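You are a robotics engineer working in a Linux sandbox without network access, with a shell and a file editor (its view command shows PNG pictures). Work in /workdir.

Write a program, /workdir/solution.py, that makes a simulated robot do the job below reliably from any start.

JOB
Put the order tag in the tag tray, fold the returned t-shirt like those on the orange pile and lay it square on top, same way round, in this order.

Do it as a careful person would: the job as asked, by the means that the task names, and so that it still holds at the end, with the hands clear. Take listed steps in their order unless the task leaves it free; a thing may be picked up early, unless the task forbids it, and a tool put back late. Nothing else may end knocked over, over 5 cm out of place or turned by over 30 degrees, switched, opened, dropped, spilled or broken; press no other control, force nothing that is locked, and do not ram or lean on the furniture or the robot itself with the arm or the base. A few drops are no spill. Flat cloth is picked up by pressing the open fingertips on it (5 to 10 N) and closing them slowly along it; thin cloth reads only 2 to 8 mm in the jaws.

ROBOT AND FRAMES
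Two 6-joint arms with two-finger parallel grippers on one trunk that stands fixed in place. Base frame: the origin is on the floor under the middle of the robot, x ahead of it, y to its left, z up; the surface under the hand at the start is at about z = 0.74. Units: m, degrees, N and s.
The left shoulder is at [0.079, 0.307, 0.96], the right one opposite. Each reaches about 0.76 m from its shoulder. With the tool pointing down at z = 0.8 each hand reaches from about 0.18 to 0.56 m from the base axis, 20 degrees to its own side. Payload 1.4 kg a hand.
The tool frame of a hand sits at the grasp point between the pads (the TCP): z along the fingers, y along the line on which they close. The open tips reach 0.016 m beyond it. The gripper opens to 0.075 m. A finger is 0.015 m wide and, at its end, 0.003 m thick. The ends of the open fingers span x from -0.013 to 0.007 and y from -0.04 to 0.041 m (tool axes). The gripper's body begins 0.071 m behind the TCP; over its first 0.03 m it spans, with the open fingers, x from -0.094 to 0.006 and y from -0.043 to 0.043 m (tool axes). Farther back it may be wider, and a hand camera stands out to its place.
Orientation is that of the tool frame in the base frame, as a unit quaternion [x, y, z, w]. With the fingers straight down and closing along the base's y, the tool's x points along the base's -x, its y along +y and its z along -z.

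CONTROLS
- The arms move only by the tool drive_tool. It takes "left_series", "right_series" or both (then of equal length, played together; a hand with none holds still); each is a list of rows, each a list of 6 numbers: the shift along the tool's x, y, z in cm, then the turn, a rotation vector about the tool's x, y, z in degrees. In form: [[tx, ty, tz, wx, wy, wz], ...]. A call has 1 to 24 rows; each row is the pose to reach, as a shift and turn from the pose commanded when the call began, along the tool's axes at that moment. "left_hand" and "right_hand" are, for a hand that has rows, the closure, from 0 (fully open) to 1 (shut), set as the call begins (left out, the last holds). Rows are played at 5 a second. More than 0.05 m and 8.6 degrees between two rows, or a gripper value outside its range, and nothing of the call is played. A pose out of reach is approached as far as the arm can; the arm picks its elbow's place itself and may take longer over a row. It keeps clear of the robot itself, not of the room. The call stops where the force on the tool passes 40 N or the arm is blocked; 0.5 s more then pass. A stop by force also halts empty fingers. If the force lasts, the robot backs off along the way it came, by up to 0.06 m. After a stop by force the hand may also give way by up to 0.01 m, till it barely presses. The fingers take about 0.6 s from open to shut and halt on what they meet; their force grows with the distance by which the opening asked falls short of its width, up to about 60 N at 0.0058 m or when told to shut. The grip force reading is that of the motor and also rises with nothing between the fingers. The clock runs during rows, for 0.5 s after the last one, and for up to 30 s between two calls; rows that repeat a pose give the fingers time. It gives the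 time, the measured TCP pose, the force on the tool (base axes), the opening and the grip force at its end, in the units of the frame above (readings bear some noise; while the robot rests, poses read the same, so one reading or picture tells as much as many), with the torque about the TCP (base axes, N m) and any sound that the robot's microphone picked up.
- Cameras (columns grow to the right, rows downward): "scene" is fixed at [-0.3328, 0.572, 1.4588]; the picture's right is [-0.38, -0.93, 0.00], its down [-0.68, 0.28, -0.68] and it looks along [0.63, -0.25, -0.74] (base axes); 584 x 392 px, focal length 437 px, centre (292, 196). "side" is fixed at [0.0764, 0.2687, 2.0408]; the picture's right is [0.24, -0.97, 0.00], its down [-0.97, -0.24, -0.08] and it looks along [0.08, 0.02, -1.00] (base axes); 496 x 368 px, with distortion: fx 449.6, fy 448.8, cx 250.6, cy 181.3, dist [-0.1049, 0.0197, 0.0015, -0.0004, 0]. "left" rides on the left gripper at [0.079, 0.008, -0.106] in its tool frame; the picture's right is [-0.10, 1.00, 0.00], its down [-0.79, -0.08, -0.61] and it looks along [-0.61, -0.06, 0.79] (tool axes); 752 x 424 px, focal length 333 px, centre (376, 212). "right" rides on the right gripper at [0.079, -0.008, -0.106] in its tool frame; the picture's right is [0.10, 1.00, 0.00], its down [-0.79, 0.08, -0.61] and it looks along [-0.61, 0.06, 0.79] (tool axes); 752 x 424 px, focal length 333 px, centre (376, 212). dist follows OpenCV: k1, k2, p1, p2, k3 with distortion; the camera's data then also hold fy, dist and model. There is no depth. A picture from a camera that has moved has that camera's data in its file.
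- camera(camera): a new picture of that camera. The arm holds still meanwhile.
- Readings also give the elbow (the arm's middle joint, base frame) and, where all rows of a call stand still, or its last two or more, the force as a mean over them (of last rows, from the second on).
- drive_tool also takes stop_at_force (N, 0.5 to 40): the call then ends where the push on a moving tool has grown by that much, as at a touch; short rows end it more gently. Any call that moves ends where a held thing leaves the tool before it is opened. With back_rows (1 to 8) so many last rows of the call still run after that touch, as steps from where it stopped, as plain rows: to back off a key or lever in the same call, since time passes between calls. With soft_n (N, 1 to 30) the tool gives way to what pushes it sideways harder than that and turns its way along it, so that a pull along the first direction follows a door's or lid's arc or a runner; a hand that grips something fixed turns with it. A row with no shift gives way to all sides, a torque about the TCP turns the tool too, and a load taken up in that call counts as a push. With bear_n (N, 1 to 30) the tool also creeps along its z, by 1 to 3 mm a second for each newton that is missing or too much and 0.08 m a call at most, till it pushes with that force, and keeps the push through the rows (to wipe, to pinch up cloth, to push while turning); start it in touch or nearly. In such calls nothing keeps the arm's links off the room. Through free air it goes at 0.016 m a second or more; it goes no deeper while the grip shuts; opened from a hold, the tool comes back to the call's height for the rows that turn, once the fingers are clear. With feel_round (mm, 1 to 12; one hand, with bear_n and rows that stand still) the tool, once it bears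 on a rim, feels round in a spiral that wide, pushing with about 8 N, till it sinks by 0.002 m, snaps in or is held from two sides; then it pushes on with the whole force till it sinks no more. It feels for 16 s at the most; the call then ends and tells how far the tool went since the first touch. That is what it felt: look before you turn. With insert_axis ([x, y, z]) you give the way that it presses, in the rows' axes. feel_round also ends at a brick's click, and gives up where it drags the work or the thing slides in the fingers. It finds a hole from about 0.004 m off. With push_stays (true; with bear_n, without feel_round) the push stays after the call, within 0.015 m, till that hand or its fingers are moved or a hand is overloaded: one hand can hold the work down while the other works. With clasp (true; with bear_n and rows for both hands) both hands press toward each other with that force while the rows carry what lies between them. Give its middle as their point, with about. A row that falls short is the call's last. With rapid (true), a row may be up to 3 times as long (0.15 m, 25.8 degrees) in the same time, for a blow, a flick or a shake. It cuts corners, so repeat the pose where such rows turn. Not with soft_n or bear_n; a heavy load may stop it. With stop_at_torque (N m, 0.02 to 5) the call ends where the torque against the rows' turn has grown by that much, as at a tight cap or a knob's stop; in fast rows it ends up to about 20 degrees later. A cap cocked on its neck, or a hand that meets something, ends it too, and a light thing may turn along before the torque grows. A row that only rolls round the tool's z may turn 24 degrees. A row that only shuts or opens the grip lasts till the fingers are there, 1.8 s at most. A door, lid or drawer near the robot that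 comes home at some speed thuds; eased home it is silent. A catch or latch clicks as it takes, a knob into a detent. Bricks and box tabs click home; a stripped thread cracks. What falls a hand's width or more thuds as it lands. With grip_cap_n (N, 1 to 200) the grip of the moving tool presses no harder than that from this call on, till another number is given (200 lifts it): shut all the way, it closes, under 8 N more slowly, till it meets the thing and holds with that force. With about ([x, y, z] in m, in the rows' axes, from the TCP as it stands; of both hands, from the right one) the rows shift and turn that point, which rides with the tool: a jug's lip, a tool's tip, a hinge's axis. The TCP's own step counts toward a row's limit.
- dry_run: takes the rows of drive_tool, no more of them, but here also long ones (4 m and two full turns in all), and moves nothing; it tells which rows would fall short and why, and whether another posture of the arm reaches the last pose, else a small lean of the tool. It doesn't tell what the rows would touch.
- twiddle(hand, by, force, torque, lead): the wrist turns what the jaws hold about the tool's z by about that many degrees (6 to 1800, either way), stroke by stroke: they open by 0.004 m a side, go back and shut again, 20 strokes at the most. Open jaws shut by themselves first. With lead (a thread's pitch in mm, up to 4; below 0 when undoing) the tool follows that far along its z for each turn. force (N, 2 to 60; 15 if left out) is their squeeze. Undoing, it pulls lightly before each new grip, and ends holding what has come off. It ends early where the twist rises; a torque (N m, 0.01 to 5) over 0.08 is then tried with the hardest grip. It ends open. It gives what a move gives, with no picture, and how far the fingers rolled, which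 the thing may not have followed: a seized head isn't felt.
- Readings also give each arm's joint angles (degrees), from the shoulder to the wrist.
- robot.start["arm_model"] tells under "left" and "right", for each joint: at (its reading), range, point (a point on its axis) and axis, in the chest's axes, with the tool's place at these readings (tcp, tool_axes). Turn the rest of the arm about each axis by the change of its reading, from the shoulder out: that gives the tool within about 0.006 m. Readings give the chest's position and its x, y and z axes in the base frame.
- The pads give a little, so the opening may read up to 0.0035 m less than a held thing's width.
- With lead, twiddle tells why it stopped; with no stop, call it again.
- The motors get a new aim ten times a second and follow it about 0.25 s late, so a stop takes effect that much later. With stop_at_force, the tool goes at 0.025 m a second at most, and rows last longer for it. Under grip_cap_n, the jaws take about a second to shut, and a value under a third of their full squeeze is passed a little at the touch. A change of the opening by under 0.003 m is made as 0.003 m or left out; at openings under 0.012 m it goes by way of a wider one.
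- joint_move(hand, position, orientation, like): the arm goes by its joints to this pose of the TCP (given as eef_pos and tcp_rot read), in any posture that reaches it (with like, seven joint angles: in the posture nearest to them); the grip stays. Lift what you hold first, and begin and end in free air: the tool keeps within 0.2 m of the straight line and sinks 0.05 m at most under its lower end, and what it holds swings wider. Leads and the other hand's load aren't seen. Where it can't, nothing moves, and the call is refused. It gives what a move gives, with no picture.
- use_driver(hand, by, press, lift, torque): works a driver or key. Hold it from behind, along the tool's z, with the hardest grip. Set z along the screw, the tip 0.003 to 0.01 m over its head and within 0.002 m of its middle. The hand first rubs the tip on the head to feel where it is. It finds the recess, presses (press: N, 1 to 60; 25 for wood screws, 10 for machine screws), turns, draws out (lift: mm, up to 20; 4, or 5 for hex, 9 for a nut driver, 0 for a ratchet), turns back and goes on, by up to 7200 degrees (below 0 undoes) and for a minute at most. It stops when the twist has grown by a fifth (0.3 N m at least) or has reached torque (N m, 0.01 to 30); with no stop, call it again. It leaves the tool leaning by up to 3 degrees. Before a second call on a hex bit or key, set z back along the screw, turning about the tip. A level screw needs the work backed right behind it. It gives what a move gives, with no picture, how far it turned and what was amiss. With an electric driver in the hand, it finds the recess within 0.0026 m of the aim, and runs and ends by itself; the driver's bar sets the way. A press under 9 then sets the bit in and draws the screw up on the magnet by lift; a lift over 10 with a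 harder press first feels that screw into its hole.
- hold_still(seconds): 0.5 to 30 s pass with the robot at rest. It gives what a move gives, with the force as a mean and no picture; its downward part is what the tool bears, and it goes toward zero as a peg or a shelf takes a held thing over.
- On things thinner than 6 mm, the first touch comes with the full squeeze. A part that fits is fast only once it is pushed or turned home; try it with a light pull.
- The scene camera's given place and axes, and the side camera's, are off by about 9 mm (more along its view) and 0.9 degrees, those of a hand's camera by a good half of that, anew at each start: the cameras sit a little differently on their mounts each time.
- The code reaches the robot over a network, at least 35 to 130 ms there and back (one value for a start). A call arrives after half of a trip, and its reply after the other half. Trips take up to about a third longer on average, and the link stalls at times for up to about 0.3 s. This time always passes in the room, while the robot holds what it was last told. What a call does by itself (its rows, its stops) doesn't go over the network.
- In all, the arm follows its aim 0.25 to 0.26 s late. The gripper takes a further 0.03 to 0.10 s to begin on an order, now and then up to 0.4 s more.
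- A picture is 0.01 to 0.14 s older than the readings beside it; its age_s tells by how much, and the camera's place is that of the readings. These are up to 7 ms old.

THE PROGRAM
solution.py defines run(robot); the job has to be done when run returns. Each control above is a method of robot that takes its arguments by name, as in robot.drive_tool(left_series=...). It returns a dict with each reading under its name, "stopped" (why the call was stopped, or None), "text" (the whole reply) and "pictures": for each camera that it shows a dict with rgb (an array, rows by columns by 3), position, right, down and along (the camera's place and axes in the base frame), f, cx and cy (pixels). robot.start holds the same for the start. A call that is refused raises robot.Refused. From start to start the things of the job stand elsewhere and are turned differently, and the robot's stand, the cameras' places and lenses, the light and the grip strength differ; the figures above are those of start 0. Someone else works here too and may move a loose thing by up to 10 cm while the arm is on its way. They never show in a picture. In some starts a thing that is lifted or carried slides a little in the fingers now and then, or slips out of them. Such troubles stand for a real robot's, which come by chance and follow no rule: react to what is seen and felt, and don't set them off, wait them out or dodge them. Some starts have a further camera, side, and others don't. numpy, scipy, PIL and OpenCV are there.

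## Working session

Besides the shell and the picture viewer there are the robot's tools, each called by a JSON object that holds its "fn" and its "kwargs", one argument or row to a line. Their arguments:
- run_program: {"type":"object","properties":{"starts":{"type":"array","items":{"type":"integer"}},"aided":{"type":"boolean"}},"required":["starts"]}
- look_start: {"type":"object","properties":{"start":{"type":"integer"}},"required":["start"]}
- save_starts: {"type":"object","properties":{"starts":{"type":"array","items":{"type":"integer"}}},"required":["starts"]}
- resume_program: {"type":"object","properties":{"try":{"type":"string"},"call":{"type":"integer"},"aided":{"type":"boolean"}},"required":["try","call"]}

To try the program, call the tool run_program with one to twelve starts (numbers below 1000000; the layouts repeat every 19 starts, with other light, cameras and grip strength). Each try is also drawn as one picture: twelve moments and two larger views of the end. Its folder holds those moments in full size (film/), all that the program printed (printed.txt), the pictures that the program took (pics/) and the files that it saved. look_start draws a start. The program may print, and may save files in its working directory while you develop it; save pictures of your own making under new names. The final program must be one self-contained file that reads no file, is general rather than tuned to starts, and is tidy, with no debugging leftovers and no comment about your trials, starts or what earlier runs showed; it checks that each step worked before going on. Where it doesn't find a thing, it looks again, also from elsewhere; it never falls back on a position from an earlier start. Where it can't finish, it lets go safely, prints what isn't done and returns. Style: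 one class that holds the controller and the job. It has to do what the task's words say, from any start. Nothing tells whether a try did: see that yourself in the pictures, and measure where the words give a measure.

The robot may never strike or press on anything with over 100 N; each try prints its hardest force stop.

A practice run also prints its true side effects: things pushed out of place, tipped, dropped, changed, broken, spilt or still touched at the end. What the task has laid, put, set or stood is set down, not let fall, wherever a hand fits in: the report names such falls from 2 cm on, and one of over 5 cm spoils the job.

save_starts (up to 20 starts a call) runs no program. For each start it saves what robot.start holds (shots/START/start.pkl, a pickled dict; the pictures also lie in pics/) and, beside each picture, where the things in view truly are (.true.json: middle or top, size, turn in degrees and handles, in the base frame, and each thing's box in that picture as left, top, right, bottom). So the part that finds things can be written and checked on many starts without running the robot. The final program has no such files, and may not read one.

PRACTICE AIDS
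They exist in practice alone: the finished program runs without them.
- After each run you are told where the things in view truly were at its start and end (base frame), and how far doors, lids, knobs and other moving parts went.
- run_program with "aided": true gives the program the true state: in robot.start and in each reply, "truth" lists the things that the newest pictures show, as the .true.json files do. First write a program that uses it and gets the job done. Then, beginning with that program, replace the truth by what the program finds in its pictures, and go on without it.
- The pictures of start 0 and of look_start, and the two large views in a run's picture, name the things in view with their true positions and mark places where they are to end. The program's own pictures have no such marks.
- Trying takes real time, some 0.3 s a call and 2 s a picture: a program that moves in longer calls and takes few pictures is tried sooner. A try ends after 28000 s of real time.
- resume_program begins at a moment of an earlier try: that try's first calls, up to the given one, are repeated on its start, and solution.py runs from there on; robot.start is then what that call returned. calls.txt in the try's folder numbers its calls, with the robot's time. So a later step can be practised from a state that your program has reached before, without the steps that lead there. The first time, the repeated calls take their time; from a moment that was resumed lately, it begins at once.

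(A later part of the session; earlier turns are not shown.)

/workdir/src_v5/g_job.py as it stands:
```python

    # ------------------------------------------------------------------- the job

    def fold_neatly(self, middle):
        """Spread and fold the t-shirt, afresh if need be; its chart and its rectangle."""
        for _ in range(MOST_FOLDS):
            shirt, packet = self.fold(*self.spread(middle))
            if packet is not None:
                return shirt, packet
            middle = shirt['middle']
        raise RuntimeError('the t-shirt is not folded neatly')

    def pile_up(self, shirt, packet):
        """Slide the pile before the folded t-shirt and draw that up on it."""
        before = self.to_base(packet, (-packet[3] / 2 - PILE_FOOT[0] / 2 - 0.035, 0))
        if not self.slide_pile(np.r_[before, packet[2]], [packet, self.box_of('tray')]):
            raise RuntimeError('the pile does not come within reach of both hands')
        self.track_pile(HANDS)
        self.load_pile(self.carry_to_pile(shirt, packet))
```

```bash
cd /workdir && cat src/f_pile.py src/g_job.py src/i_run.py
```

```text
    # ---------------------------------------------------------- sliding the pile

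    def view_pile(self, hands, spread=1):
        pile = self.places['pile']
        return [self.peek(hand, self.lookout(hand, pile, swing * spread, 0.14, 0.32, -2 * swing))
                for hand in hands or [self.nearer_hand(pile)] for swing in (-10, 10)]

    def track_pile(self, hands=None):
        """Find the pile again near where it is thought to be."""
        guess = self.places['pile']
        for attempt in range(1, 4):
            views = self.view_pile(hands, attempt)
            terms = [(np.arange(3), lambda place, view=view, eye=self.eye(view), blob=blob:
                      self.shape_misfit(view, eye, 'pile', place, blob), 1.0)
                     for view, blob in self.sightings(views, 'pile', guess, 0.16)]
            if len(terms) >= 2:
                fits = [self.adjust(guess + [0, 0, turn], np.array([0.05, 0.05, 60]), terms, np.geomspace(40, 4, 9))
                        for turn in (0, -20, 20)]
                self.places['pile'] = max(fits, key=lambda place: sum(
                    (1 / (1 + (misfit(place) / 2) ** 2)).sum() for _, misfit, _ in terms))
                sun = self.read_print(views, self.place_in(self.places['pile'], self.sun), self.sizes['pile'][2])
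                if sun is not None:
                    turn = sun[2] - self.sun[2]
                    self.places['pile'] = np.r_[self.to_base((*sun[:2], turn), -self.sun[:2]), turn]
                return views
        raise RuntimeError('the pile is not to be seen')

    @staticmethod
    def spots_of(places, local):
        """Points given in the frames of many places, in the base frame."""
        turn, local = np.exp(1j * np.radians(places[..., 2])), np.asarray(local)
        spots = places[..., 0] + 1j * places[..., 1] + turn * (local[..., 0] + 1j * local[..., 1])
        return np.stack([spots.real, spots.imag], axis=-1)

    def cramping(self, places, boxes):
        """By how much the pile, at these places, comes too near to boxes or to falling off the table."""
        spots = self.spots_of(places[..., None, :], PILE_RIM)
        room = np.minimum.reduce([self.outside(box, spots) for box in boxes]).min(axis=-1)
        return np.maximum(0.025 - room, 0) + np.maximum(0.07 + self.outside(self.table, places), 0)

    def way_round(self, goal, boxes):
        """The place by way of which the pile slides to a goal, clear of boxes and within reach."""
        start = self.places['pile']
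        spots = np.vstack([goal[:2], self.grid((0.1, -0.7), (0.75, 0.5), 0.02).reshape(-1, 2)])
        vias = np.c_[spots, np.full(len(spots), start[2] + self.wrap(goal[2] - start[2]))]
        cramped = self.cramping(np.vstack([np.linspace(start, vias, 12), np.linspace(vias, vias[0], 12)]), boxes)
        first, second = (np.linalg.norm(spots - end[:2], axis=1) for end in (start, goal))
        radius = np.minimum(*(self.radius(hand, spots) for hand in HANDS))
        cost = (first + second + 10 * cramped.max(axis=0) + 10 * np.maximum(np.abs(radius - 0.4) - 0.15, 0)
                + 10 * np.maximum(0.12 - self.outside(MOUNTING_PLATE, spots), 0) + (first < 0.06))
        cost[1:] += 0.12
        cost[0] -= first[0] < 0.06
        return vias[cost.argmin()]

    def plan_slide(self, goal):
        """A hand and its poses, with the open fingertips on one spot of the pile all the way to a goal; or None."""
        places = np.linspace(self.places['pile'], goal, 5)
        hand = min(HANDS, key=lambda hand: self.radius(hand, places).max())
        outward = self.azimuth(hand, places[self.radius(hand, places).argmax()])
        for most_tilt, inset in ((0, 0.0), (4, 0.03), (12, 0.05), (20, 0.06), (28, 0.06)):
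            spots = places[:, :2] - inset * self.direction(outward + places[:, 2] - places[2, 2]).T
            for swing in (0, -15, 15, -30, 30):
                poses = [self.level_stance(hand, self.point(spot, SIZES['pile'][2] + 0.006), [outward + swing + turn],
                                           most_tilt) for spot, turn in zip(spots, places[:, 2] - places[2, 2])]
                if all(poses):
                    return hand, [(self.point(spot, SIZES['pile'][2]) - FINGER_TIP * axes[:, 2], axes)
                                  for spot, (_, axes) in zip(spots, poses)]
        return None

    def bear_down(self, hand, shift, axes):
        """Shift a pressing hand's aim, deeper or less deep as its force asks for; whether it followed."""
        deeper = np.clip((SLIDE_PRESS - self.reading[hand + '_wrist_force'][2]) / 1800, -0.005, 0.005)
        return self.move({hand: [(self.aimed(hand)[0] + np.r_[shift, -deeper], axes)]}, 0.06, lag=0.08)

    def drag_pile(self, hand, way):
        """Press on the pile so firmly that it slides as one, and lead it along a way."""
        position, axes = way[0]
        self.travel(hand, self.shifted(hand, (position + 0.035 * UP, axes), (0, 0)), 0.16, FULL_OPENING)
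        self.holding[hand] = True
        self.move({hand: [self.correct(hand, (position + 0.004 * UP, axes))]}, 0.06)
        for _ in range(12):
            if self.reading[hand + '_wrist_force'][2] > SLIDE_PRESS - 2:
                break
            self.bear_down(hand, (0, 0), axes)
        run = (way[-1][0] - position)[:2]
        # The loaded arm gives, so the fingertips stay a little behind their reading.
        goal = self.actual(hand)[0][:2] + run * (1 + 0.012 / np.linalg.norm(run))
        for _ in range(50):
            left = goal - self.actual(hand)[0][:2]
            distance = np.linalg.norm(left)
            step = min(distance, 0.02)
            share = np.clip(1 - (distance - step) / np.linalg.norm(run), 0, 0.999) * (len(way) - 1)
            axes = self.between(way[int(share)], way[int(share) + 1], share % 1)[1]
            if distance < 0.005 or not self.bear_down(hand, left * step / distance, axes):
                break
        # The sideways pull is let off first, or the top shirt would slip as the press eases.
        position, axes = self.actual(hand)[0], self.aimed(hand)[1]
        self.move({hand: [(np.r_[position[:2], self.aimed(hand)[0][2]], axes)]}, 0.06, lag=0.08)
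        self.holding[hand] = False
        self.move({hand: [self.shifted(hand, (position + rise * UP, axes), (0, 0)) for rise in (0.005, 0.08)]}, 0.1)
        self.places['pile'] = self.places['pile'] + np.r_[run - (goal - position[:2]), self.wrap(
            self.bearing(axes[:, 1]) - self.bearing(way[0][1][:, 1]))]

    def slide_pile(self, goal, boxes):
        """Slide the pile to a place, round boxes; whether it is now there."""
        for _ in range(9):
            start = self.places['pile']
            if np.linalg.norm(goal[:2] - start[:2]) < 0.025 and abs(self.wrap(goal[2] - start[2])) < 12:
                return True
            leg = self.way_round(goal, boxes) - start
            plan = next(filter(None, (self.plan_slide(start + shares * leg) for shares in (
                np.ones(3), np.array([1, 1, 0.4]), np.array([0.5, 0.5, 0.2]), np.array([0.25, 0.25, 0])))), None)
            if plan is None:
                break
            self.drag_pile(*plan)
            self.track_pile()
        return False

    def push_attitudes(self):
        """Tool axes, best first, in which only the shut fingertips lead along x, each with the TCP's offset."""
        options, normals = [], np.r_[self.direction(np.array([-10, 10])), np.zeros((1, 2))]
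        for lean, towards, roll in itertools.product(range(6, 55, 6), range(-80, 81, 20), range(0, 360, 15)):
            axes = self.turn(2, towards) @ self.turn(1, -lean) @ self.turn(2, roll) @ TOOL_DOWN
            end, body = FINGER_END @ axes.T, FINGER_BODY @ axes.T
            lead, floor = end[end[:, 0].argmax()], end[:, 2].min()
            gap = ((lead - body) @ normals).min()
            if gap > 0.002 and lead[2] - floor < 0.01 and body[:, 2].min() - floor > 0.004:
                options.append((min(gap, 0.02) - 0.5 * (lead[2] - floor) - 1e-4 * lean, axes,
                                np.array([-lead[0], -lead[1], 0.005 - floor])))
        return [option[1:] for option in sorted(options, key=lambda option: -option[0])]

    def push_poses(self, spots, normal, check):
        """Poses, all in one attitude, with the fingertips leading along a normal at the spots; or None."""
        turn = self.turn(2, normal)
        for axes, offset in self.push_attitudes:
            poses = [(self.point(spot, 0) + turn @ offset, turn @ axes) for spot in spots]
            if check(*poses):
                return poses
        return None

    def push_reach(self):
        """How far from its shoulder a hand can push, for normals every ten degrees off the arm's direction."""
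        reach = np.zeros(37)
        for index in range(19):
            for radius in np.arange(0.7, 0.2, -0.015):
                if self.push_poses([BASE['left'][:2] + (radius, 0)], 10 * index,
                                   lambda pose: self.within_joints('left', *pose)):
                    reach[index] = reach[36 - index] = radius
                    break
        return reach

    def push_moves(self):
        """Pushes in the pile's frame, as rows: contact, normal, the fingertips' stroke, and the pile's shift and turn."""
        rows = []
        for normal, offset, slant, length in itertools.product(
                (0, 90, 180, 270), (-0.07, -0.045, -0.02, 0.0, 0.02, 0.045, 0.07), (-15, 0, 15), (0.02, 0.045, 0.08)):
            depth, span = PILE_FOOT / 2 if normal % 180 == 0 else PILE_FOOT[::-1] / 2
            start = np.array([-depth, offset * span / 0.1])
            stroke, place, contact = length * self.direction(slant), np.zeros(3), start.copy()
            for _ in range(8):
                # Quasi-static pushing: the force keeps within the friction cone, and the tip slides if it has to.
                step, lever = self.to_local((0, 0, place[2]), stroke / 8), np.array([-contact[1], contact[0]])
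                mobility = np.eye(2) + np.outer(lever, lever) / PILE_GYRATION ** 2
                force = np.linalg.solve(mobility, step)
                force = np.array([1.0, np.clip(force[1] / force[0], -PUSH_FRICTION, PUSH_FRICTION)])
                force *= step[0] / (mobility @ force)[0]
                contact[1] += step[1] - (mobility @ force)[1]
                place = np.r_[self.to_base(place, force), place[2] + np.degrees(lever @ force / PILE_GYRATION ** 2)]
            if abs(place[2]) < 24 and abs(contact[1]) < span - 0.012:
                frame = (0, 0, normal)
                rows.append([*self.to_base(frame, start), normal + place[2] / 2, *self.to_base(frame, stroke),
                             *self.to_base(frame, place[:2]), place[2]])
        return np.array(rows)

    def push_margin(self, hand, places, moves):
        """How far within a hand's reach pushes are, at these places of the pile."""
        margins = []
        for share in (-0.2, 1.0):
            spots = self.spots_of(places, moves[..., :2] + share * moves[..., 3:5])
            away = spots - BASE[hand][:2]
            off = (places[..., 2] + moves[..., 2] - np.degrees(np.arctan2(away[..., 1], away[..., 0]))) % 360
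            margins += [np.interp(off, np.arange(0, 361, 10), self.push_reach) - 0.01 - self.radius(hand, spots),
                        self.radius(hand, spots) - 0.22, self.outside(MOUNTING_PLATE, spots) - 0.09]
        return np.minimum.reduce(margins)

    def plan_pushes(self, miss, boxes):
        """First pushes, best first, of short series that bring the pile to where it misses least, clear of boxes."""
        moves = self.push_moves
        backs = moves[:, :2] - self.direction(moves[:, 2]).T * np.array([0.02, 0.06])[:, None, None]
        places, firsts, costs, ranked = self.places['pile'][None], np.array([-1]), np.zeros(1), []
        allowed = self.cramping(places, boxes)[0] + 0.003
        for _ in range(12):
            margin = np.maximum(*(self.push_margin(hand, places[:, None], moves) for hand in HANDS))
            for box, back in itertools.product(boxes, backs):
                margin[self.outside(box, self.spots_of(places[:, None], back)) < 0.025] = -1
            old, move = np.nonzero(margin > 0)
            firsts = np.where(firsts[old] < 0, move, firsts[old])
            costs = costs[old] + PUSH_COST + 0.3 * np.maximum(0.03 - margin[old, move], 0)
            places = np.c_[self.spots_of(places[old], moves[move, 5:7]), places[old, 2] + moves[move, 7]]
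            totals = costs + miss(places)
            order = np.argsort(totals)
            cells = np.round(places[order] / [0.012, 0.012, 6]) @ [1, 1e3, 1e6]
            order = order[np.sort(np.unique(cells, return_index=True)[1])][:1500]
            order = order[self.cramping(places[order], boxes) <= allowed][:300]
            places, firsts, costs = places[order], firsts[order], costs[order]
            ranked += zip(totals[order], firsts)
            if not len(order) or costs.min() > min(ranked)[0]:
                break
        now = miss(self.places['pile'][None])[0]
        return [moves[first] for first in dict.fromkeys(first for total, first in sorted(ranked) if total < now)]

    def push_pile(self, move):
        """Make a push with the shut fingertips against the lowest shirt; False if no hand can."""
        place = self.places['pile']
        contact, normal = self.to_base(place, move[:2]), place[2] + move[2]
        stroke, back = self.to_base((0, 0, place[2]), move[3:5]), -0.03 * self.direction(normal)
        side = round(move[2] / 90) % 4
        slack = self.push_slack.get(side, 0.008)
        touch = contact + slack * self.direction(normal)
        for hand in sorted(HANDS, key=lambda hand: -self.push_margin(hand, place, move)):
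            poses = self.push_poses([contact + back, touch, touch + stroke], normal, lambda first, second, last: (
                self.reaches(hand, *first) and self.reaches(hand, *second) and self.reaches(hand, *last, ['tray'])))
            above = poses and self.lean(hand, poses[0][0] + 0.09 * UP, poses[0][1])
            if above:
                self.travel(hand, above, 0.15, 0.0)
                if (self.move({hand: [(poses[0][0] + 0.015 * UP, poses[0][1])]}, 0.12)
                        and self.move({hand: [self.correct(hand, poses[0])]}, 0.08)):
                    self.move({hand: [self.correct(hand, pose) for pose in poses[1:]]}, 0.07)
                    self.places['pile'] = self.place_in(place, move[5:])
                position, axes = self.aimed(hand)
                self.move({hand: [self.lean(hand, position + np.r_[back, rise], axes) for rise in (0.01, 0.1)]}, 0.15)
                expected = self.places['pile']
                self.track_pile()
                lost = (expected - self.places['pile'])[:2] @ self.direction(normal)
                self.push_slack[side] = np.clip(slack + 0.6 * lost, 0.0, 0.03)
                return True
        return False

    def push_home(self, home):
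        """Push the loaded pile back to its place, looking after each push; whether it is there."""
        def miss(places):
            return np.linalg.norm(places[:, :2] - home[:2], axis=1) + 0.0012 * np.abs(self.wrap(places[:, 2] - home[2]))
        for _ in range(MOST_PUSHES):
            if miss(self.places['pile'][None])[0] < 0.02 or not any(
                    map(self.push_pile, self.plan_pushes(miss, [self.box_of('tray')])[:20])):
                break
        return miss(self.places['pile'][None])[0] < 0.04

    # -------------------------------------------------------------------- piling

    def plan_carry(self, shirt, packet):
        """Waypoints that take the folded t-shirt by the corners of its fold and draw it up on the pile; or None."""
        pile, top = self.places['pile'], SIZES['pile'][2]
        spots = self.corner_spots(shirt, (*packet[:2], packet[2] + 180), 0.005, 0.016)
        width = np.linalg.norm(spots['left'] - spots['right']) + 0.004
        way = [(0, 0), (0, 0.03), (0.08, 0.1), (0.25, 0.15), (0.55, 0.15), (0.78, 0.115), (0.92, top + 0.03), (1, top + 0.018)]
        tips = {hand: [self.point(spots[hand] + share * (self.to_base(pile, (-0.094, side * width)) - spots[hand]), height)
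                       for share, height in way] for hand, side in zip(HANDS, (0.5, -0.5))}
        turns = [self.turn(2, min(1, 1.5 * share) * self.wrap(pile[2] - packet[2])) for share, _ in way]
        return self.plan_hold(tips, turns, packet[2] + 90)

    def carry_to_pile(self, shirt, packet):
        """Lay the folded t-shirt on the pile; whether it was let go there."""
        ways = self.plan_carry(shirt, packet)
        shifts = ways and self.pinch({hand: way[0] for hand, way in ways.items()}, shirt, 0.05)
        held = shifts and self.move({hand: [self.shifted(hand, pose, (shifts[hand] - shifts[self.other(hand)]) / 2)
                                            for pose in way[1:]] for hand, way in ways.items()}, 0.1)
        if ways:
            self.let_go(HANDS, opening=0.035)
        return bool(held)

    def inspect_pile(self):
        """Note the t-shirt's print on the pile, to track the pile by; whether the t-shirt lies square."""
        pile, height = self.places['pile'], SIZES['pile'][2] + PACKET[2]
        self.sizes['pile'] = (*SIZES['pile'][:2], height)
        sun = self.read_print(self.view_pile(HANDS), self.place_in(pile, PILE_SUN), height)
        if sun is None:
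            return False
        self.sun = np.r_[self.to_local(pile, sun), self.wrap(sun[2] - pile[2])]
        return np.linalg.norm((self.sun - PILE_SUN)[:2]) < 0.03 and abs(self.sun[2]) < 12

    # --------------------------------------------------------------- making room

    def plan_tray_slide(self, goal):
        """A hand and its poses astride one wall of the tray, where that is and at a goal; or None."""
        options = []
        for hand, side, along, tilt in itertools.product(HANDS, range(0, 360, 90), (90, -90), range(-24, 33, 8)):
            wall = self.direction(side) * (np.array(SIZES['tray'][:2]) / 2 - 0.002)
            poses = [(self.point(self.to_base(place, wall), 0.034), self.attitude(place[2] + side + along, tilt))
                     for place in (self.places['tray'], goal)]
            if all(self.reaches(hand, position + rise * UP, axes) for position, axes in poses for rise in (0, 0.04)):
                options.append((abs(tilt) + 2000 * max(0, 0.035 - self.clearance(poses[0][0], ['tag']))
                                + 0.1 * abs(self.joints_for(hand, *poses[0])[5]), hand, poses))
        return min(options, key=lambda option: option[0])[1:] if options else None

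    def slide_tray(self, goal):
        """Take the tray by a wall and slide it to a place; whether it is now there."""
        for _ in range(6):
            self.locate(self.look_for('tray'), 'tag')
            tray = self.places['tray']
            turn = self.wrap(goal[2] - tray[2], 90)
            if np.linalg.norm(goal[:2] - tray[:2]) < 0.018 and abs(turn) < 10:
                return True
            plan = self.plan_tray_slide(np.r_[goal[:2], tray[2] + turn])
            if plan is None:
                break
            hand, (first, last) = plan
            self.travel(hand, (first[0] + 0.04 * UP, first[1]), 0.1, 0.04)
            if self.locate([self.shoot(hand)], 'tray') and np.linalg.norm(self.places['tray'][:2] - tray[:2]) > 0.015:
                continue
            self.holding[hand] = True
            if self.move({hand: [self.correct(hand, first)]}, 0.08):
                self.set_jaws([hand], 0.0, grip_cap_n=25)
                self.move({hand: [self.correct(hand, last)]}, 0.08)
                self.places['tray'] = tray + np.r_[(self.actual(hand)[0] - first[0])[:2], turn]
            self.let_go([hand], opening=0.03)
        return False

    def parking_place(self, thing, end):
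        """The place within a hand's reach where a thing is most out of the way of a lay with this end."""
        place, size = self.places[thing], self.sizes[thing][0] / 2
        spots = np.vstack([place[:2], self.grid((-0.1, -0.9), (0.8, 0.9), 0.02).reshape(-1, 2)])
        lay = (*self.to_base(end, (-0.17, 0)), end[2], 0.53, 0.5)
        radius = self.radius(self.nearer_hand(place if thing == 'tray' else end), spots)
        fits = np.minimum.reduce([self.room(spots, ()) - size - 0.012, 0.55 - radius, radius - 0.25,
                                  self.clearance(spots, {'tray', 'pile'} - {thing}) - size - 0.1,
                                  self.outside(MOUNTING_PLATE, spots) - size - 0.05]) > 0
        score = np.minimum(self.outside(lay, spots) - size, 0.1) - 0.15 * np.linalg.norm(spots - place[:2], axis=1)
        score[1:] -= 0.02 + ~fits[1:]
        return np.r_[spots[score.argmax()], place[2]]

    def make_room(self):
        """Move the tray, and the pile if need be, away from where both hands work best."""
        self.look_for('tray')
        self.look_for('pile')
        (beside, end), (without, free_end) = self.plan_final_lay(['pile']), self.plan_final_lay([])
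        crowded = without > beside + 0.02
        goal = self.parking_place('tray', free_end if crowded else end)
        if (goal != self.places['tray']).any():
            self.homes.setdefault('tray', self.places['tray'])
            self.slide_tray(goal)
        if crowded:
            self.track_pile()
            self.homes.setdefault('pile', self.places['pile'])
            heap = self.watch(self.hanging_place())['outline']
            self.slide_pile(self.parking_place('pile', free_end),
                            [(*(heap.max(axis=0) + heap.min(axis=0)) / 2, 0.0, *np.ptp(heap, axis=0)), self.box_of('tray')])

    # ------------------------------------------------------------------- the job

    def fold_and_pile(self):
        """Spread and fold the t-shirt, slide the pile before it and draw it up on that."""
        self.make_room()
        shirt, packet = self.fold(*self.spread(self.watch(self.hanging_place())))
        self.track_pile()
        self.homes.setdefault('pile', self.places['pile'])
        before = self.place_in(packet, (-packet[3] / 2 - PILE_FOOT[0] / 2 - 0.035, 0, 0))
        if not self.slide_pile(before, [packet, self.box_of('tray')]):
            raise RuntimeError('the pile does not come within reach of both hands')
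        self.track_pile(HANDS)
        if not self.carry_to_pile(shirt, packet):
            raise RuntimeError('the t-shirt is not on the pile')
        self.inspect_pile()

    def put_pile_back(self):
        if 'pile' in self.homes:
            self.track_pile()
            if not self.push_home(self.homes['pile']):
                raise RuntimeError('the pile is not back in its place')

    def put_tray_back(self):
        if 'tray' in self.homes and not self.slide_tray(self.homes['tray']):
            raise RuntimeError('the tray is not back in its place')

    def persist(self, step, tries):
        """Do a step; where it fails, let go, draw back and begin it anew. Whether it was done."""
        trouble = None
        for attempt in range(tries + 1):
            try:
                if trouble:
                    self.command = {hand: self.read_pose(hand) for hand in HANDS}
                    self.set_down()
                    self.rest()
                if attempt < tries:
                    step()
                    return True
            except (RuntimeError, self.robot.Refused) as error:
                trouble = error
        print(f'Not done: {step.__name__.replace("_", " ")} ({trouble}).')
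        return False

    def work(self):
        """Do the job's steps in their order, put back what was moved aside, and draw the hands clear."""
        steps = [self.survey, self.put_tag_in_tray, self.fold_and_pile]
        while steps and self.persist(steps[0], MOST_TRIES):
            steps.pop(0)
        for step in steps[1:]:
            print(f'Not begun: {step.__name__.replace("_", " ")}.')
        for step in (self.put_pile_back, self.put_tray_back, self.rest):
            self.persist(step, 2)


def run(robot):
    ShirtFolder(robot).work()
```

```bash
cd /workdir && cat src/z_dev.py && ls dev && cat dev/sub.py dev/rep.py dev/seq.py dev/snap.py dev/pics.py dev/calls.py dev/st.py && ls runs | tail -30
```

```text
import pickle, time, traceback
class Budget(Exception): pass
BUDGET=10
class Dev(ShirtFolder):
    def __init__(s, robot):
        super().__init__(robot); s.n=0; s.f=open('trace.txt','w'); s.lf=open('log.pkl','wb'); s.truth={}; s.keep(robot.start); s.t0=time.time()
        s.dump('start',None,{k:v for k,v in robot.start.items() if k!='pictures'},list(robot.start['pictures']))
    def keep(s,r):
        for t in r.get('truth') or []:
            if t['name'].startswith('folded') and t['centre'][2]<0.785: continue
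            s.truth[t['name']]=t
    def dump(s,*a): pickle.dump((s.n,)+a,s.lf); s.lf.flush()
    def say(s,*a): print(f"[{s.n}] t={s.reading['time_s']:.0f}/{time.time()-s.t0:.0f}",*[np.round(x,3) if isinstance(x,(np.ndarray,float)) else x for x in a],file=s.f,flush=True)
    def call(s,control,**k):
        r=super().call(control,**k); s.n+=1; s.keep(r); s.lastreply=r
        d={a:b for a,b in r.items() if a not in('pictures','text')}
        if control=='camera':
            p=dict(r['pictures'][k['camera']]); p['rgb']=cv2.imencode('.jpg',p['rgb'][:,:,::-1],[1,96,cv2.IMWRITE_JPEG_SAMPLING_FACTOR,cv2.IMWRITE_JPEG_SAMPLING_FACTOR_444])[1]; d['pictures']={k['camera']:p}
        s.dump(control,k,d,dict(s.command))
        if r.get('stopped'): s.say('STOP',r['stopped'])
        return r
    def keep_track(s,hand,*a):
        c=s.command[hand]; ok=super().keep_track(hand,*a)
        if not ok: s.say('SHORT',hand,'cmd',c[0],'read',s.read_pose(hand)[0],s.angle_between(c[1],s.read_pose(hand)[1]),s.reading[hand+'_wrist_force'])
        return ok
    def data(s,tag,d): s.dump('data',tag,d,None)
    def watch(s,*a,**k):
        sh=super().watch(*a,**k); s.record(sh); return sh
    def record(s,sh,**k):
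        t=s.truth.get('returned t-shirt',{}); s.data('shirt',dict(outline=sh['outline'],print=sh['print'],truth=t,views=[v['n'] for v in sh['views']],**k)); s.say('shirt area',sh['area'],'open',t.get('lies_open'))
    def shoot(s,c):
        v=super().shoot(c); v['n']=s.n; return v
    def realign(s,h,*a):
        r=super().realign(h,*a); s.ra[h]=r; return r
    ra={}
    def pinch(s,poses,*a,**k):
        ok=super().pinch(poses,*a,**k); s.data('pinch',{h:p[0]+0.015*p[1][:,2] for h,p in poses.items()})
        for h,p in poses.items(): s.say('pinch',h,p[0][:2],'shift',np.round(s.ra[h]*1000),'miss',np.round((s.actual(h)[0]-p[0]-np.r_[s.ra[h],0])*1000),'tilt',round(np.degrees(np.arccos(-p[1][2,2]))),'w',s.grip_width(h))
        return ok
    def set_jaws(s,hands,opening,**k):
        r=super().set_jaws(hands,opening,**k)
        if 'bear_n' in k and not all(map(s.has_cloth,hands)): s.say('EMPTY',[h for h in hands if not s.has_cloth(h)])
        return r
    def judge(s):
        if 'returned t-shirt' not in s.truth: return
        t=s.truth['returned t-shirt']; p=s.truth['folded orange t-shirt']; p=(*p['centre'][:2],p['yaw']+90); L=lambda x:np.round(1000*s.to_local(p,x)).astype(int).tolist()
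        s.say('JUDGE corners',L(t['corners']),'neck',L(t['neck']),'own',L(t['own_corners']),'z',[round(1000*(c[2]-.802)) for c in t['own_corners']+[t['neck']]],'top',round(t['top_z']-.802,3))
    def piles(s):
        T=sorted([t for t in s.lastreply.get('truth') or [] if t['name'].startswith('folded')],key=lambda t:-t['centre'][2]); T=[(*t['centre'][:2],t['yaw']+90) for t in T]
        return T and (np.round(T[0],3), [np.round(np.r_[1000*s.to_local(T[0],t[:2]),t[2]-T[0][2]]).tolist() for t in T[1:]])
    def track_pile(s,*a,**k):
        g=s.places['pile']; V=super().track_pile(*a,**k); s.say('pile guess',g,'seen',s.places['pile'],*s.piles()); return V
    def bear_down(s,h,*a):
        r=super().bear_down(h,*a); s.fs.append(round(s.reading[h+'_wrist_force'][2])); return r
    def drag_pile(s,h,way,*a):
        s.fs=[]; super().drag_pile(h,way,*a); s.say('drag',h,way[0][0],way[-1][0],'tilt',[round(np.degrees(np.arccos(-p[1][2,2]))) for p in way],s.fs)
    def lay_out(s,*a):
        s.say('lay',*a); s.lays+=1; return super().lay_out(*a)
    lays=0
    def plan_grasp(s,*a):
        if s.lays>=BUDGET: raise Budget()
        g=super().plan_grasp(*a); s.say('grasp',g and g[0]); return g
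    def lift_and_stretch(s,*a):
        w=super().lift_and_stretch(*a); s.say('width',w); return w
    def fetch(s,*a): s.say('fetch'); s.lays+=1; return super().fetch(*a)
    def set_down(s): s.say('SETDOWN',s.holding); return super().set_down()
    def spread(s,*a):
        r=super().spread(*a); s.state('flat'); s.say('FLAT',r[1]); return r
    def fold_sides(s,*a):
        r=super().fold_sides(*a); s.state('strip'); s.say('STRIP'); return r
    def is_neat(s,sh,pk):
        r=super().is_neat(sh,pk); sun=s.read_print(sh['views'],s.place_in(pk,PILE_SUN),0.02); s.state('packet')
        s.say('PACKET',r,pk,'out',np.percentile(s.outside(pk,sh['outline']),98),'sun',None if sun is None else np.r_[s.to_local(pk,sun),sun[2]-pk[2]]); return r
    def slide_tray(s,g):
        s.say('tray from',s.places['tray'],'to',g); r=super().slide_tray(g); t=s.truth.get('tag tray',{}); s.say('TRAY',r,s.places['tray'],t.get('centre'),t.get('yaw')); s.state('tray'); return r
    def slide_pile(s,g,*a):
        s.say('pile to',g); r=super().slide_pile(g,*a); s.say('SLID',r); s.state('slid'); return r
    def inspect_pile(s):
        r=super().inspect_pile(); s.say('INSPECT',r,s.sun); s.state('laid'); s.judge(); s.say(*s.piles()); return r
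    def push_home(s,h):
        r=super().push_home(h); s.say('HOME',r,s.places['pile']-h); s.data('snap',[v['n'] for v in s.view_pile(None)]); s.judge(); return r
    def persist(s,step,tries):
        def logged():
            s.say('STEP',step.__name__)
            try: step()
            except Exception as e: s.say('FAILED',traceback.format_exc()[-700:] if not isinstance(e,RuntimeError) else repr(e)); raise
            s.state(step.__name__)
        logged.__name__=step.__name__
        return super().persist(logged,tries)
    def state(s,tag): s.dump('state',tag,{k:v for k,v in s.__dict__.items() if k in('errors','places','table','truth','holding','homes','sun','sizes','fixtures')},None)
def run(robot):
    s=Dev(robot)
    try: main(s)
    except Exception: s.say(traceback.format_exc())
    s.state('end'); s.say('end')
def restore(s,errors,places,table):
    s.errors={k:np.array(v) for k,v in errors.items()}; s.places={k:np.array(v) for k,v in places.items()}; s.table=np.array(table)
    s.fixed_cameras=[k for k in errors if k not in HANDS]; s.fixtures=[*ROBOT_PARTS,s.wall()]; s.state('restored')
base.py
cal0.py
cal1.py
calls.py
e1.py
e2.py
e3.py
e4.py
fake.py
kin.py
last.sh
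lay.py
mont.py
pics.py
rep.py
seq.py
snap.py
st.py
sub.py
tools.py
top.py
def sub(f,a,b,n=1):
    f='/workdir/src/'+f; s=open(f).read(); assert a in s,(f,a); open(f,'w').write(s.replace(a,b) if n==0 else s.replace(a,b,n))
"""offline access to a logged try"""
import sys; sys.path.insert(0,'/workdir/dev')
from fake import *
import glob
np.set_printoptions(precision=3,suppress=True,linewidth=200)
M=module()
def entries(d):
    out=[]
    with open(d+'/log.pkl','rb') as f:
        while True:
            try: out.append(pickle.load(f))
            except EOFError: return out
class One:
    def __init__(s,start): s.start=start
    def camera(s,camera): return s.next
class Log:
    def __init__(s,d,state=None):
        s.E=entries(d); st=dict(s.E[0][3]); st['pictures']=dict.fromkeys(s.E[0][4]); s.rob=One(st); s.b=M.ShirtFolder(s.rob)
        s.states=[(e[0],e[2],e[3]) for e in s.E if e[1]=='state']; s.shots=[e[0] for e in s.E if e[1]=='camera']; s.by={e[0]:e for e in s.E if e[1] not in('state','start','data')}
        s.data=[(e[0],e[2],e[3]) for e in s.E if e[1]=='data']
        s.truth={}
        for e in s.by.values():
            for t in e[3].get('truth') or []:
                if not(t['name'].startswith('folded') and t['centre'][2]<0.785): s.truth.setdefault(t['name'],t)
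        if state is not None: s.use(state)
    def use(s,i):
        for k,v in s.states[i][2].items():
            if k!='truth': setattr(s.b,k,v)
    def view(s,n):
        s.b.reading=([s.rob.start]+[x[3] for k,x in s.by.items() if k<n and 'left_eef_pos' in x[3]])[-1]
        e=s.by[n]; c=e[2]['camera']; r=dict(e[3]); p=dict(r['pictures'][c]); p['rgb']=cv2.imdecode(p['rgb'],1)[:,:,::-1].copy(); r['pictures']={c:p}; s.rob.next=r
        v=s.b.shoot(c); v['n']=n; v['truth']=r.get('truth'); return v
    def views(s,a=0,b=1e9): return [s.view(n) for n in s.shots if a<=n<=b]
PAL=np.array([[60,60,60],[130,130,60],[255,60,0],[0,110,255],[0,255,255],[200,230,255]],'u1')
def tile(T,cols):
    h=max(t.shape[0] for t in T); w=max(t.shape[1] for t in T); T=[np.pad(t,((0,h-t.shape[0]),(0,w-t.shape[1]),(0,0))) for t in T]
    while len(T)%cols: T.append(0*T[0])
    return np.vstack([np.hstack(T[i:i+cols]) for i in range(0,len(T),cols)])
def save(T,cols,scale=1,name='m'):
    im=tile(T,cols); cv2.imwrite(f'/workdir/tmp/{name}.png',cv2.resize(im,None,fx=scale,fy=scale,interpolation=cv2.INTER_AREA))
"""seq.py run [starts]: one row per try of the charted shirt at each look"""
from rep import *
def panel(L,d,pins=(),res=0.0022,size=0.72,centre=None):
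    b=L.b; c=(d['outline'].min(0)+d['outline'].max(0))/2 if centre is None else np.array(centre); G=b.grid(c-size/2,c+size/2,res)[::-1,::-1]; A=0; W=1e-6
    for n in d['views']:
        v=L.view(n); lab=b.sample(v,cv2.erode((v['labels']!=0).astype('u1')|cv2.dilate((v['labels']==3).astype('u1'),np.ones((5,5))),np.ones((3,3))),G,d.get('h',.005))
        e=b.eye(v)[0]; D=np.linalg.norm(G-e[:2],axis=2); h=e[2]-.74; w=lab*(v['focal'][0]*h/(D*D+h*h)/1000)**6*(h*h/(D*D+h*h))**2
        A=A+w[...,None]*b.sample(v,v['rgb'],G,d.get('h',.005))[:,:,::-1]; W=W+w
    im=A/W[...,None]; im=np.ascontiguousarray(np.clip(im*190/np.percentile(im[...,2],97),0,255).astype('u1'))
    px=lambda p:(int((c[1]+size/2-p[1])/res),int((c[0]+size/2-p[0])/res))
    for k,col in(('outline',(255,255,255)),('model',(0,255,0))):
        if d.get(k) is not None and (k!='outline' or OUT): cv2.polylines(im,[np.array([px(p) for p in d[k]])],True,col,1)
    t=d['truth']
    if t:
        for k,p in enumerate(t['own_corners']+[t['neck']]): cv2.circle(im,px(p),2,(255,0,255),-1); cv2.putText(im,'0123n'[k],px(p),0,.5,(0,255,255))
    for h,p in pins: cv2.drawMarker(im,px(p),(255,0,0) if h=='left' else (0,0,255),1,10,2)
    cv2.putText(im,f"{L.name} #{d['views'][-1]} {t.get('lies_open','')} {np.round(c,2)} {d.get('tag','')}",(2,12),0,.42,(255,255,255)); return im
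OUT=os.environ.get('OUT')
def panels(d,**k):
    L=Log(d,-1); L.name=d.split('start')[-1]; T=[]
    for i,(n,tag,x) in enumerate(L.data):
        if tag!='shirt': continue
        pins=[]
        for m,t,y in L.data[i+1:]:
            if t=='shirt': break
            if t=='pinch': pins+=list(y.items())
        T.append(lambda x=x,pins=pins:panel(L,x,pins,**k))
    return T
if __name__=='__main__':
    ds=[f'/workdir/runs/{sys.argv[1]}_start{s}' for s in sys.argv[2].split(',')] if len(sys.argv)>2 and sys.argv[2]!='-' else sorted(glob.glob(f'/workdir/runs/{sys.argv[1]}_start*'))
    sl=eval('slice(%s)'%sys.argv[3]) if len(sys.argv)>3 else slice(None)
    res=float(sys.argv[4]) if len(sys.argv)>4 else 0.0022; size=float(sys.argv[5]) if len(sys.argv)>5 else 0.7
    R=[[f() for f in panels(d,res=res,size=size)[sl]] for d in ds]; R=[r for r in R if r]; cols=int(1920/R[0][0].shape[1]); n=max(map(len,R))
    n=min(cols,n) if n*2>cols else n
    T=[t for r in R for t in r+[0*r[0]]*(-len(r)%n)]; save(T,min(len(T),cols//n*n))
from rep import *
from seq import panels
d='/workdir/runs/'+sys.argv[1]; L=Log(d,-1); N=[n for _,t,x in L.data if t=='snap' for n in x]
T=[cv2.putText(np.ascontiguousarray(L.view(n)['rgb'][:,:,::-1]),str(n),(5,20),0,.7,(0,255,255),2) for n in N]
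T=[cv2.resize(t,None,fx=280/t.shape[0],fy=280/t.shape[0],interpolation=cv2.INTER_AREA) for t in T]
sz=float(sys.argv[2]) if len(sys.argv)>2 else 0.36; save([f() for f in panels(d,res=sz/280,size=sz)]+T,4)
"""pics.py RUN_startN n1,n2,... [cols] [scale]: logged pictures at or after these calls"""
from rep import *
L=Log('/workdir/runs/'+sys.argv[1],-1); N=[min(k for k in L.shots if k>=int(n)) for n in sys.argv[2].split(',')]
T=[cv2.putText(np.ascontiguousarray(L.view(n)['rgb'][:,:,::-1]),str(n),(5,20),0,.7,(0,255,255),2) for n in N]
save(T,int(sys.argv[3]) if len(sys.argv)>3 else 2,float(sys.argv[4]) if len(sys.argv)>4 else 1)
"""calls.py RUN_startN a b: what was commanded and read"""
from rep import *
L=Log('/workdir/runs/'+sys.argv[1],-1)
for n in range(int(sys.argv[2]),int(sys.argv[3])+1):
    e=L.by[n]; k=e[2]; r=e[3]
    if e[1]=='camera': print(n,'cam',k['camera']); continue
    o={a:(len(v) if 'series' in a else round(v,2)) for a,v in k.items()}; s=f"{n} t={r['time_s']:.1f} {' '.join(a[:1]+a[-2:]+'='+str(v) for a,v in o.items())}"
    for h in M.HANDS:
        if h+'_series' in k:
            c=e[4][h]; s+=f" | {h[0]} cmd {np.round(c[0],3)} d {np.round(1000*(np.array(r[h+'_eef_pos'])-c[0]))} j {np.round(np.delete(r[h+'_joint angles'],2))} w {r[h+'_grip_width']} f {np.round(r[h+'_wrist_force'])}"
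    print(s.replace('. ',' ').replace('.]',']').replace('  ',' ').replace('  ',' '),{a:v for a,v in r.items() if a not in ('truth',) and isinstance(v,str)} or '')
from rep import *
b=Log('/workdir/runs/'+sys.argv[1],-1).b; r=lambda d:{k:np.round(v,4).tolist() for k,v in d.items()}
print('STATE=',(r(b.errors),r(b.places),np.round(b.table,4).tolist()))
027_start14
028_start14
029_start14
030_start14
031_start14
032_start10
032_start11
032_start12
032_start13
032_start14
032_start17
032_start2
032_start3
032_start4
032_start5
032_start8
032_start9
033_start4
034_start21
034_start22
034_start23
034_start24
034_start27
034_start28
034_start29
034_start30
034_start31
034_start32
034_start34
034_start37
```

```bash
cd /workdir/runs && for s in 21 22 23 24 27 28 29 30 31 32 34 37; do echo "== $s"; grep -E "grasp|width|FLAT|STRIP|PACKET|FAILED|fetch|SETDOWN|area" 034_start$s/trace.txt | sed -E 's/^\[([0-9]+)\] t=[0-9/]+ /\1 /' | sed -E "s/grasp \('(\w)\w+', '(\w)\w+', (\w)\w+\)/G:\1\2\3/; s/shirt area/A/; s/ open / o/" | cut -c1-70 | head -48 | awk '{$1=""; printf "%s |", $0} END {print ""}'; done
```

```text
== 21
 A 0.031 o0.22 | grasp any | width 0.39 | A 0.075 o0.52 | G:hhT | width 0.316 | A 0.121 o0.81 | G:shF | width 0.353 | A 0.121 o0.81 | G:shT | width 0.336 | A 0.136 o0.91 | G:hhT | width 0.279 | A 0.123 o0.82 | G:hhT | width 0.261 | A 0.119 o0.79 | G:ssF | width 0.396 | A 0.12 o0.81 | G:hhT | width 0.289 | A 0.142 o0.94 | FLAT [ 6.77000e-01 -2.00000e-03 1.80816e+02] | A 0.099 o0.66 | A 0.071 o0.49 | STRIP | A 0.036 o0.24 | PACKET True [ 0.602 0.016 -1.251 0.204 0.175] out 0.007 sun [-0 |
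== 22
 A 0.032 o0.22 | grasp any | width 0.164 | A 0.063 o0.41 | grasp any | width 0.393 | A 0.103 o0.67 | G:shF | width 0.351 | A 0.142 o0.92 | G:hhT | width 0.279 | A 0.122 o0.79 | G:hhT | width 0.251 | A 0.13 o0.84 | FLAT [ 7.27000e-01 -2.00000e-03 1.79457e+02] | A 0.103 o0.67 | A 0.071 o0.47 | STRIP | A 0.037 o0.25 | PACKET True [0.664 0.004 1.657 0.209 0.178] out 0.011 sun [-3.200e |
== 23
 A 0.032 o0.22 | grasp any | width None | SETDOWN {'left': True, 'right': True} | A 0.053 o0.36 | grasp any | width 0.333 | A 0.07 o0.47 | G:shF | width 0.325 | A 0.089 o0.65 | G:ssF | width 0.316 | A 0.114 o0.76 | G:shF | width 0.325 | A 0.1 o0.69 | G:hhT | width 0.221 | A 0.091 o0.63 | G:hhF | width 0.249 | A 0.118 o0.78 | G:hhT | width 0.274 | A 0.118 o0.8 | G:hhT | width 0.268 | A 0.109 o0.76 | G:hhT | width 0.284 | A 0.116 o0.76 | G:ssF | width 0.391 | A 0.117 o0.77 | FAILED line 1967, in logged | s.state('flat'); s.say('FLAT',r[1]); return | = self.plan_grasp(shirt, place, tried) | "solution.py", line 1943, in plan_grasp | s.state('flat'); s.say('FLAT',r[1]); return | = self.plan_grasp(shirt, place, tried) | "solution.py", line 1943, in plan_grasp |
== 24
 A 0.031 o0.22 | grasp any | width 0.191 | A 0.056 o0.38 | grasp any | width 0.386 | A 0.072 o0.47 | G:hsT | width 0.362 | A 0.125 o0.81 | G:hsF | width 0.353 | A 0.126 o0.83 | G:hsT | width 0.351 | A 0.138 o0.9 | G:hhT | width 0.285 | A 0.126 o0.82 | G:hhT | width 0.266 | A 0.128 o0.83 | G:hhT | width 0.262 | A 0.129 o0.84 | FLAT [ 6.85000e-01 -2.20000e-02 1.77426e+02] | A 0.104 o0.68 | A 0.066 o0.44 | STRIP | A 0.034 o0.22 | PACKET True [ 0.608 -0.024 0.533 0.202 0.168] out 0.011 sun [-0 |
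== 27
 A 0.032 o0.22 | grasp any | width 0.402 | A 0.098 o0.64 | G:shF | width 0.325 | A 0.138 o0.9 | G:hhT | width 0.269 | A 0.128 o0.84 | G:hhT | width 0.268 | A 0.13 o0.85 | FLAT [6.81000e-01 2.90000e-02 1.68458e+02] | A 0.102 o0.67 | A 0.087 o0.57 | A 0.079 o0.52 | STRIP | A 0.039 o0.26 | PACKET True [ 0.61 0.054 -20.924 0.199 0.203] out 0.005 su | FAILED RuntimeError('the pile is not to be seen') | SETDOWN {'left': False, 'right': False} | A 0.038 o0.26 | grasp any | width 0.186 | A 0.06 o0.4 | grasp any | width 0.487 | A 0.074 o0.51 | G:hhT | width 0.315 | A 0.129 o0.85 | G:shT | width 0.36 | A 0.129 o0.85 | G:hhT | width 0.285 | A 0.12 o0.78 | G:hhT | width 0.273 | A 0.111 o0.73 | FAILED line 1967, in logged | s.state('flat'); s.say('FLAT',r[1]); return | = self.plan_grasp(shirt, place, tried) | "solution.py", line 1943, in plan_grasp | s.state('flat'); s.say('FLAT',r[1]); return | = self.plan_grasp(shirt, place, tried) | "solution.py", line 1943, in plan_grasp |
== 28
 A 0.032 o0.22 | grasp any | width None | SETDOWN {'left': True, 'right': True} | A 0.034 o0.24 | grasp any | width 0.327 | A 0.107 o0.71 | G:ssF | width 0.454 | A 0.105 o0.69 | G:hhT | width 0.3 | A 0.138 o0.91 | FLAT [ 7.04000e-01 -4.00000e-03 1.80921e+02] | A 0.107 o0.71 | A 0.074 o0.49 | STRIP | A 0.039 o0.25 | PACKET True [ 0.627 -0.004 0.576 0.219 0.179] out 0.015 sun Non |
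== 29
 A 0.032 o0.22 | grasp any | width 0.212 | A 0.065 o0.44 | G:shT | width 0.437 | A 0.077 o0.53 | G:hhT | width 0.347 | A 0.113 o0.77 | G:hsT | width 0.27 | A 0.113 o0.75 | G:ssF | width 0.409 | A 0.102 o0.67 | G:hhT | width 0.292 | A 0.142 o0.93 | FLAT [ 6.79000e-01 -3.00000e-03 1.80382e+02] | A 0.104 o0.69 | FAILED RuntimeError('an arm is held up on its way') | SETDOWN {'left': False, 'right': False} | A 0.105 o0.69 | G:hsF | width 0.251 | A 0.088 o0.59 | G:shF | width 0.285 | A 0.095 o0.66 | G:hhT | width 0.256 | A 0.125 o0.83 | G:hhT | width 0.244 | A 0.124 o0.81 | FAILED line 1967, in logged | s.state('flat'); s.say('FLAT',r[1]); return | = self.plan_grasp(shirt, place, tried) | "solution.py", line 1943, in plan_grasp | s.state('flat'); s.say('FLAT',r[1]); return | = self.plan_grasp(shirt, place, tried) | "solution.py", line 1943, in plan_grasp |
== 30
 A 0.032 o0.22 | grasp any | width None | SETDOWN {'left': True, 'right': True} | A 0.047 o0.32 | grasp any | width 0.421 | A 0.08 o0.53 | G:shT | width 0.344 | A 0.138 o0.9 | G:hsF | width 0.329 | A 0.134 o0.86 | G:hhT | width 0.304 | A 0.12 o0.78 | G:hhT | width 0.29 | A 0.124 o0.82 | G:hhT | width 0.257 | A 0.125 o0.82 | G:ssF | width 0.48 | A 0.122 o0.79 | G:hhT | width 0.285 | A 0.138 o0.9 | FLAT [ 6.7800e-01 -8.0000e-03 1.7859e+02] | A 0.105 o0.7 | FAILED RuntimeError('an arm is held up on its way') | SETDOWN {'left': False, 'right': False} | SETDOWN {'left': False, 'right': False} | SETDOWN {'left': False, 'right': False} | SETDOWN {'left': False, 'right': False} | SETDOWN {'left': False, 'right': False} |
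== 31
 A 0.032 o0.22 | grasp any | width None | SETDOWN {'left': True, 'right': True} | A 0.034 o0.23 | grasp any | width 0.354 | A 0.076 o0.51 | G:hhT | width 0.251 | A 0.133 o0.88 | FLAT [ 6.80000e-01 -4.00000e-03 1.81575e+02] | A 0.103 o0.69 | A 0.075 o0.5 | STRIP | A 0.041 o0.28 | PACKET True [ 6.160e-01 -1.000e-03 -2.676e+00 2.190e-01 1.890e-0 | FAILED RuntimeError('the t-shirt is not on the pile') | SETDOWN {'left': False, 'right': False} | A 0.057 o0.25 | A 0.057 o0.25 | grasp any | SETDOWN {'left': True, 'right': True} | A 0.061 o0.24 | grasp any | SETDOWN {'left': True, 'right': True} | A 0.063 o0.25 | grasp any | SETDOWN {'left': True, 'right': True} | A 0.054 o0.25 | grasp any | SETDOWN {'left': True, 'right': True} | A 0.054 o0.24 | grasp any | SETDOWN {'left': True, 'right': True} | A 0.054 o0.25 | grasp any | SETDOWN {'left': True, 'right': True} | A 0.053 o0.25 | grasp any | SETDOWN {'left': True, 'right': True} | A 0.052 o0.24 | grasp any | SETDOWN {'left': True, 'right': True} | A 0.053 o0.25 | grasp any | SETDOWN {'left': True, 'right': True} | A 0.053 o0.25 |
== 32
 A 0.032 o0.22 | grasp any | width 0.261 | A 0.057 o0.38 | grasp any | width 0.437 | A 0.077 o0.52 | G:hhT | width 0.331 | A 0.114 o0.75 | G:hsF | width 0.355 | A 0.123 o0.8 | G:hsT | width 0.356 | A 0.13 o0.85 | G:hsT | width 0.332 | A 0.037 o0.31 | grasp any | width 0.353 | A 0.08 o0.53 | G:shF | width 0.323 | A 0.079 o0.53 | G:hsF | width 0.361 | A 0.134 o0.87 | G:hsF | width 0.317 | A 0.133 o0.87 | FAILED line 1967, in logged | s.state('flat'); s.say('FLAT',r[1]); return | = self.plan_grasp(shirt, place, tried) | "solution.py", line 1943, in plan_grasp | s.state('flat'); s.say('FLAT',r[1]); return | = self.plan_grasp(shirt, place, tried) | "solution.py", line 1943, in plan_grasp |
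== 34
 A 0.033 o0.22 | grasp any | width 0.355 | A 0.103 o0.67 | G:shT | width 0.364 | A 0.127 o0.83 | G:ssF | width 0.454 | A 0.104 o0.69 | G:hhT | width 0.29 | A 0.131 o0.9 | G:hhT | width 0.299 | A 0.123 o0.91 | G:ssF | width 0.404 | A 0.132 o0.86 | G:hhT | width 0.298 | A 0.129 o0.92 | G:hsF | width 0.245 | SETDOWN {'left': True, 'right': True} | A 0.098 o0.65 | G:hsT | width 0.334 | SETDOWN {'left': True, 'right': True} | A 0.134 o0.87 | G:hhT | width 0.249 | A 0.105 o0.79 | FAILED line 1967, in logged | s.state('flat'); s.say('FLAT',r[1]); return | = self.plan_grasp(shirt, place, tried) | "solution.py", line 1943, in plan_grasp | s.state('flat'); s.say('FLAT',r[1]); return | = self.plan_grasp(shirt, place, tried) | "solution.py", line 1943, in plan_grasp |
== 37
 A 0.033 o0.22 | grasp any | width 0.217 | A 0.06 o0.41 | grasp any | width 0.363 | A 0.092 o0.61 | G:hsT | width 0.465 | A 0.099 o0.66 | G:hhT | width 0.311 | A 0.134 o0.88 | G:hsT | width 0.355 | A 0.148 o0.96 | G:hhT | width 0.296 | A 0.13 o0.85 | FLAT [ 7.08000e-01 -3.00000e-03 1.80285e+02] | A 0.104 o0.68 | A 0.104 o0.68 | A 0.068 o0.44 | STRIP | FAILED RuntimeError('the t-shirt is not to be seen') | SETDOWN {'left': False, 'right': False} | FAILED RuntimeError('the t-shirt is not to be seen') | SETDOWN {'left': False, 'right': False} | FAILED RuntimeError('the t-shirt is not to be seen') | SETDOWN {'left': False, 'right': False} | FAILED RuntimeError('the t-shirt is not to be seen') | SETDOWN {'left': False, 'right': False} | FAILED RuntimeError('the t-shirt is not to be seen') | SETDOWN {'left': False, 'right': False} |
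```

```bash
cd /workdir/runs && sed -n '/FLAT/,$p' 034_start37/trace.txt | cut -c1-190 | head -60; cd ../dev; OMP_NUM_THREADS=1 python seq.py 034 37 0,14 0.0026 0.7
```

```text
[320] t=439/1646 FLAT [ 7.08000e-01 -3.00000e-03  1.80285e+02]
[330] t=458/1715 pinch left [ 0.387 -0.18 ] shift [ 3. -7.] miss [ 2. -2.  2.] tilt 36 w 0.003
[330] t=458/1715 pinch right [ 0.648 -0.142] shift [-4.  0.] miss [ 5.  4. -0.] tilt 36 w 0.002
[347] t=481/1765 shirt area 0.104 open 0.68
[356] t=494/1802 EMPTY ['left']
[363] t=501/1848 pinch left [0.651 0.148] shift [-3.  7.] miss [-3. -6. -3.] tilt 36 w 0.001
[363] t=501/1848 pinch right [0.403 0.189] shift [-2.  1.] miss [-0. -2.  5.] tilt 36 w 0.002
[364] t=503/1858 STOP stopped in row 3 (left hand): the held thing left the tool; the commanded pose is now the measured one
[364] t=503/1858 SHORT left cmd [0.645 0.047 0.777] read [0.646 0.146 0.788] 37.08 [1.8, 0.1, -0.6]
[364] t=503/1858 SHORT right cmd [ 0.404 -0.023  0.776] read [0.395 0.164 0.813] 29.342 [0.4, 0.8, 0.0]
[379] t=521/1879 shirt area 0.104 open 0.68
[389] t=540/1966 EMPTY ['left']
[396] t=547/2013 EMPTY ['left']
[403] t=554/2069 pinch left [0.654 0.15 ] shift [-2.  9.] miss [ -8. -12.  -4.] tilt 36 w 0.002
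[403] t=554/2069 pinch right [0.415 0.189] shift [1. 3.] miss [1. 2. 4.] tilt 36 w 0.003
[420] t=577/2126 shirt area 0.068 open 0.44
[420] t=577/2126 STRIP
[428] t=596/2165 EMPTY ['left']
[434] t=602/2199 pinch left [0.324 0.055] shift [2. 1.] miss [10.  1.  1.] tilt 20 w 0.002
[434] t=602/2199 pinch right [ 0.328 -0.068] shift [-1.  2.] miss [ 6. -4.  5.] tilt 28 w 0.002
[474] t=651/2445 FAILED RuntimeError('the t-shirt is not to be seen')
[474] t=651/2445 SETDOWN {'left': False, 'right': False}
[476] t=653/2454 STEP fold_and_pile
[520] t=700/2639 FAILED RuntimeError('the t-shirt is not to be seen')
[520] t=700/2639 SETDOWN {'left': False, 'right': False}
[522] t=702/2644 STEP fold_and_pile
[566] t=748/2806 FAILED RuntimeError('the t-shirt is not to be seen')
[566] t=748/2806 SETDOWN {'left': False, 'right': False}
[568] t=750/2809 STEP fold_and_pile
[612] t=797/2951 FAILED RuntimeError('the t-shirt is not to be seen')
[612] t=797/2951 SETDOWN {'left': False, 'right': False}
[614] t=799/2955 STEP fold_and_pile
[658] t=845/3095 FAILED RuntimeError('the t-shirt is not to be seen')
[658] t=845/3095 SETDOWN {'left': False, 'right': False}
[660] t=847/3099 STEP put_pile_back
[660] t=847/3099 STEP put_tray_back
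[660] t=847/3099 tray from [0.521 0.343 1.83 ] to [0.522 0.195 1.488]
[675] t=864/3131 TRAY True [0.525 0.197 1.301] [0.517, 0.207, 0.757] -178.0
[675] t=864/3131 STEP rest
[677] t=868/3132 end
```

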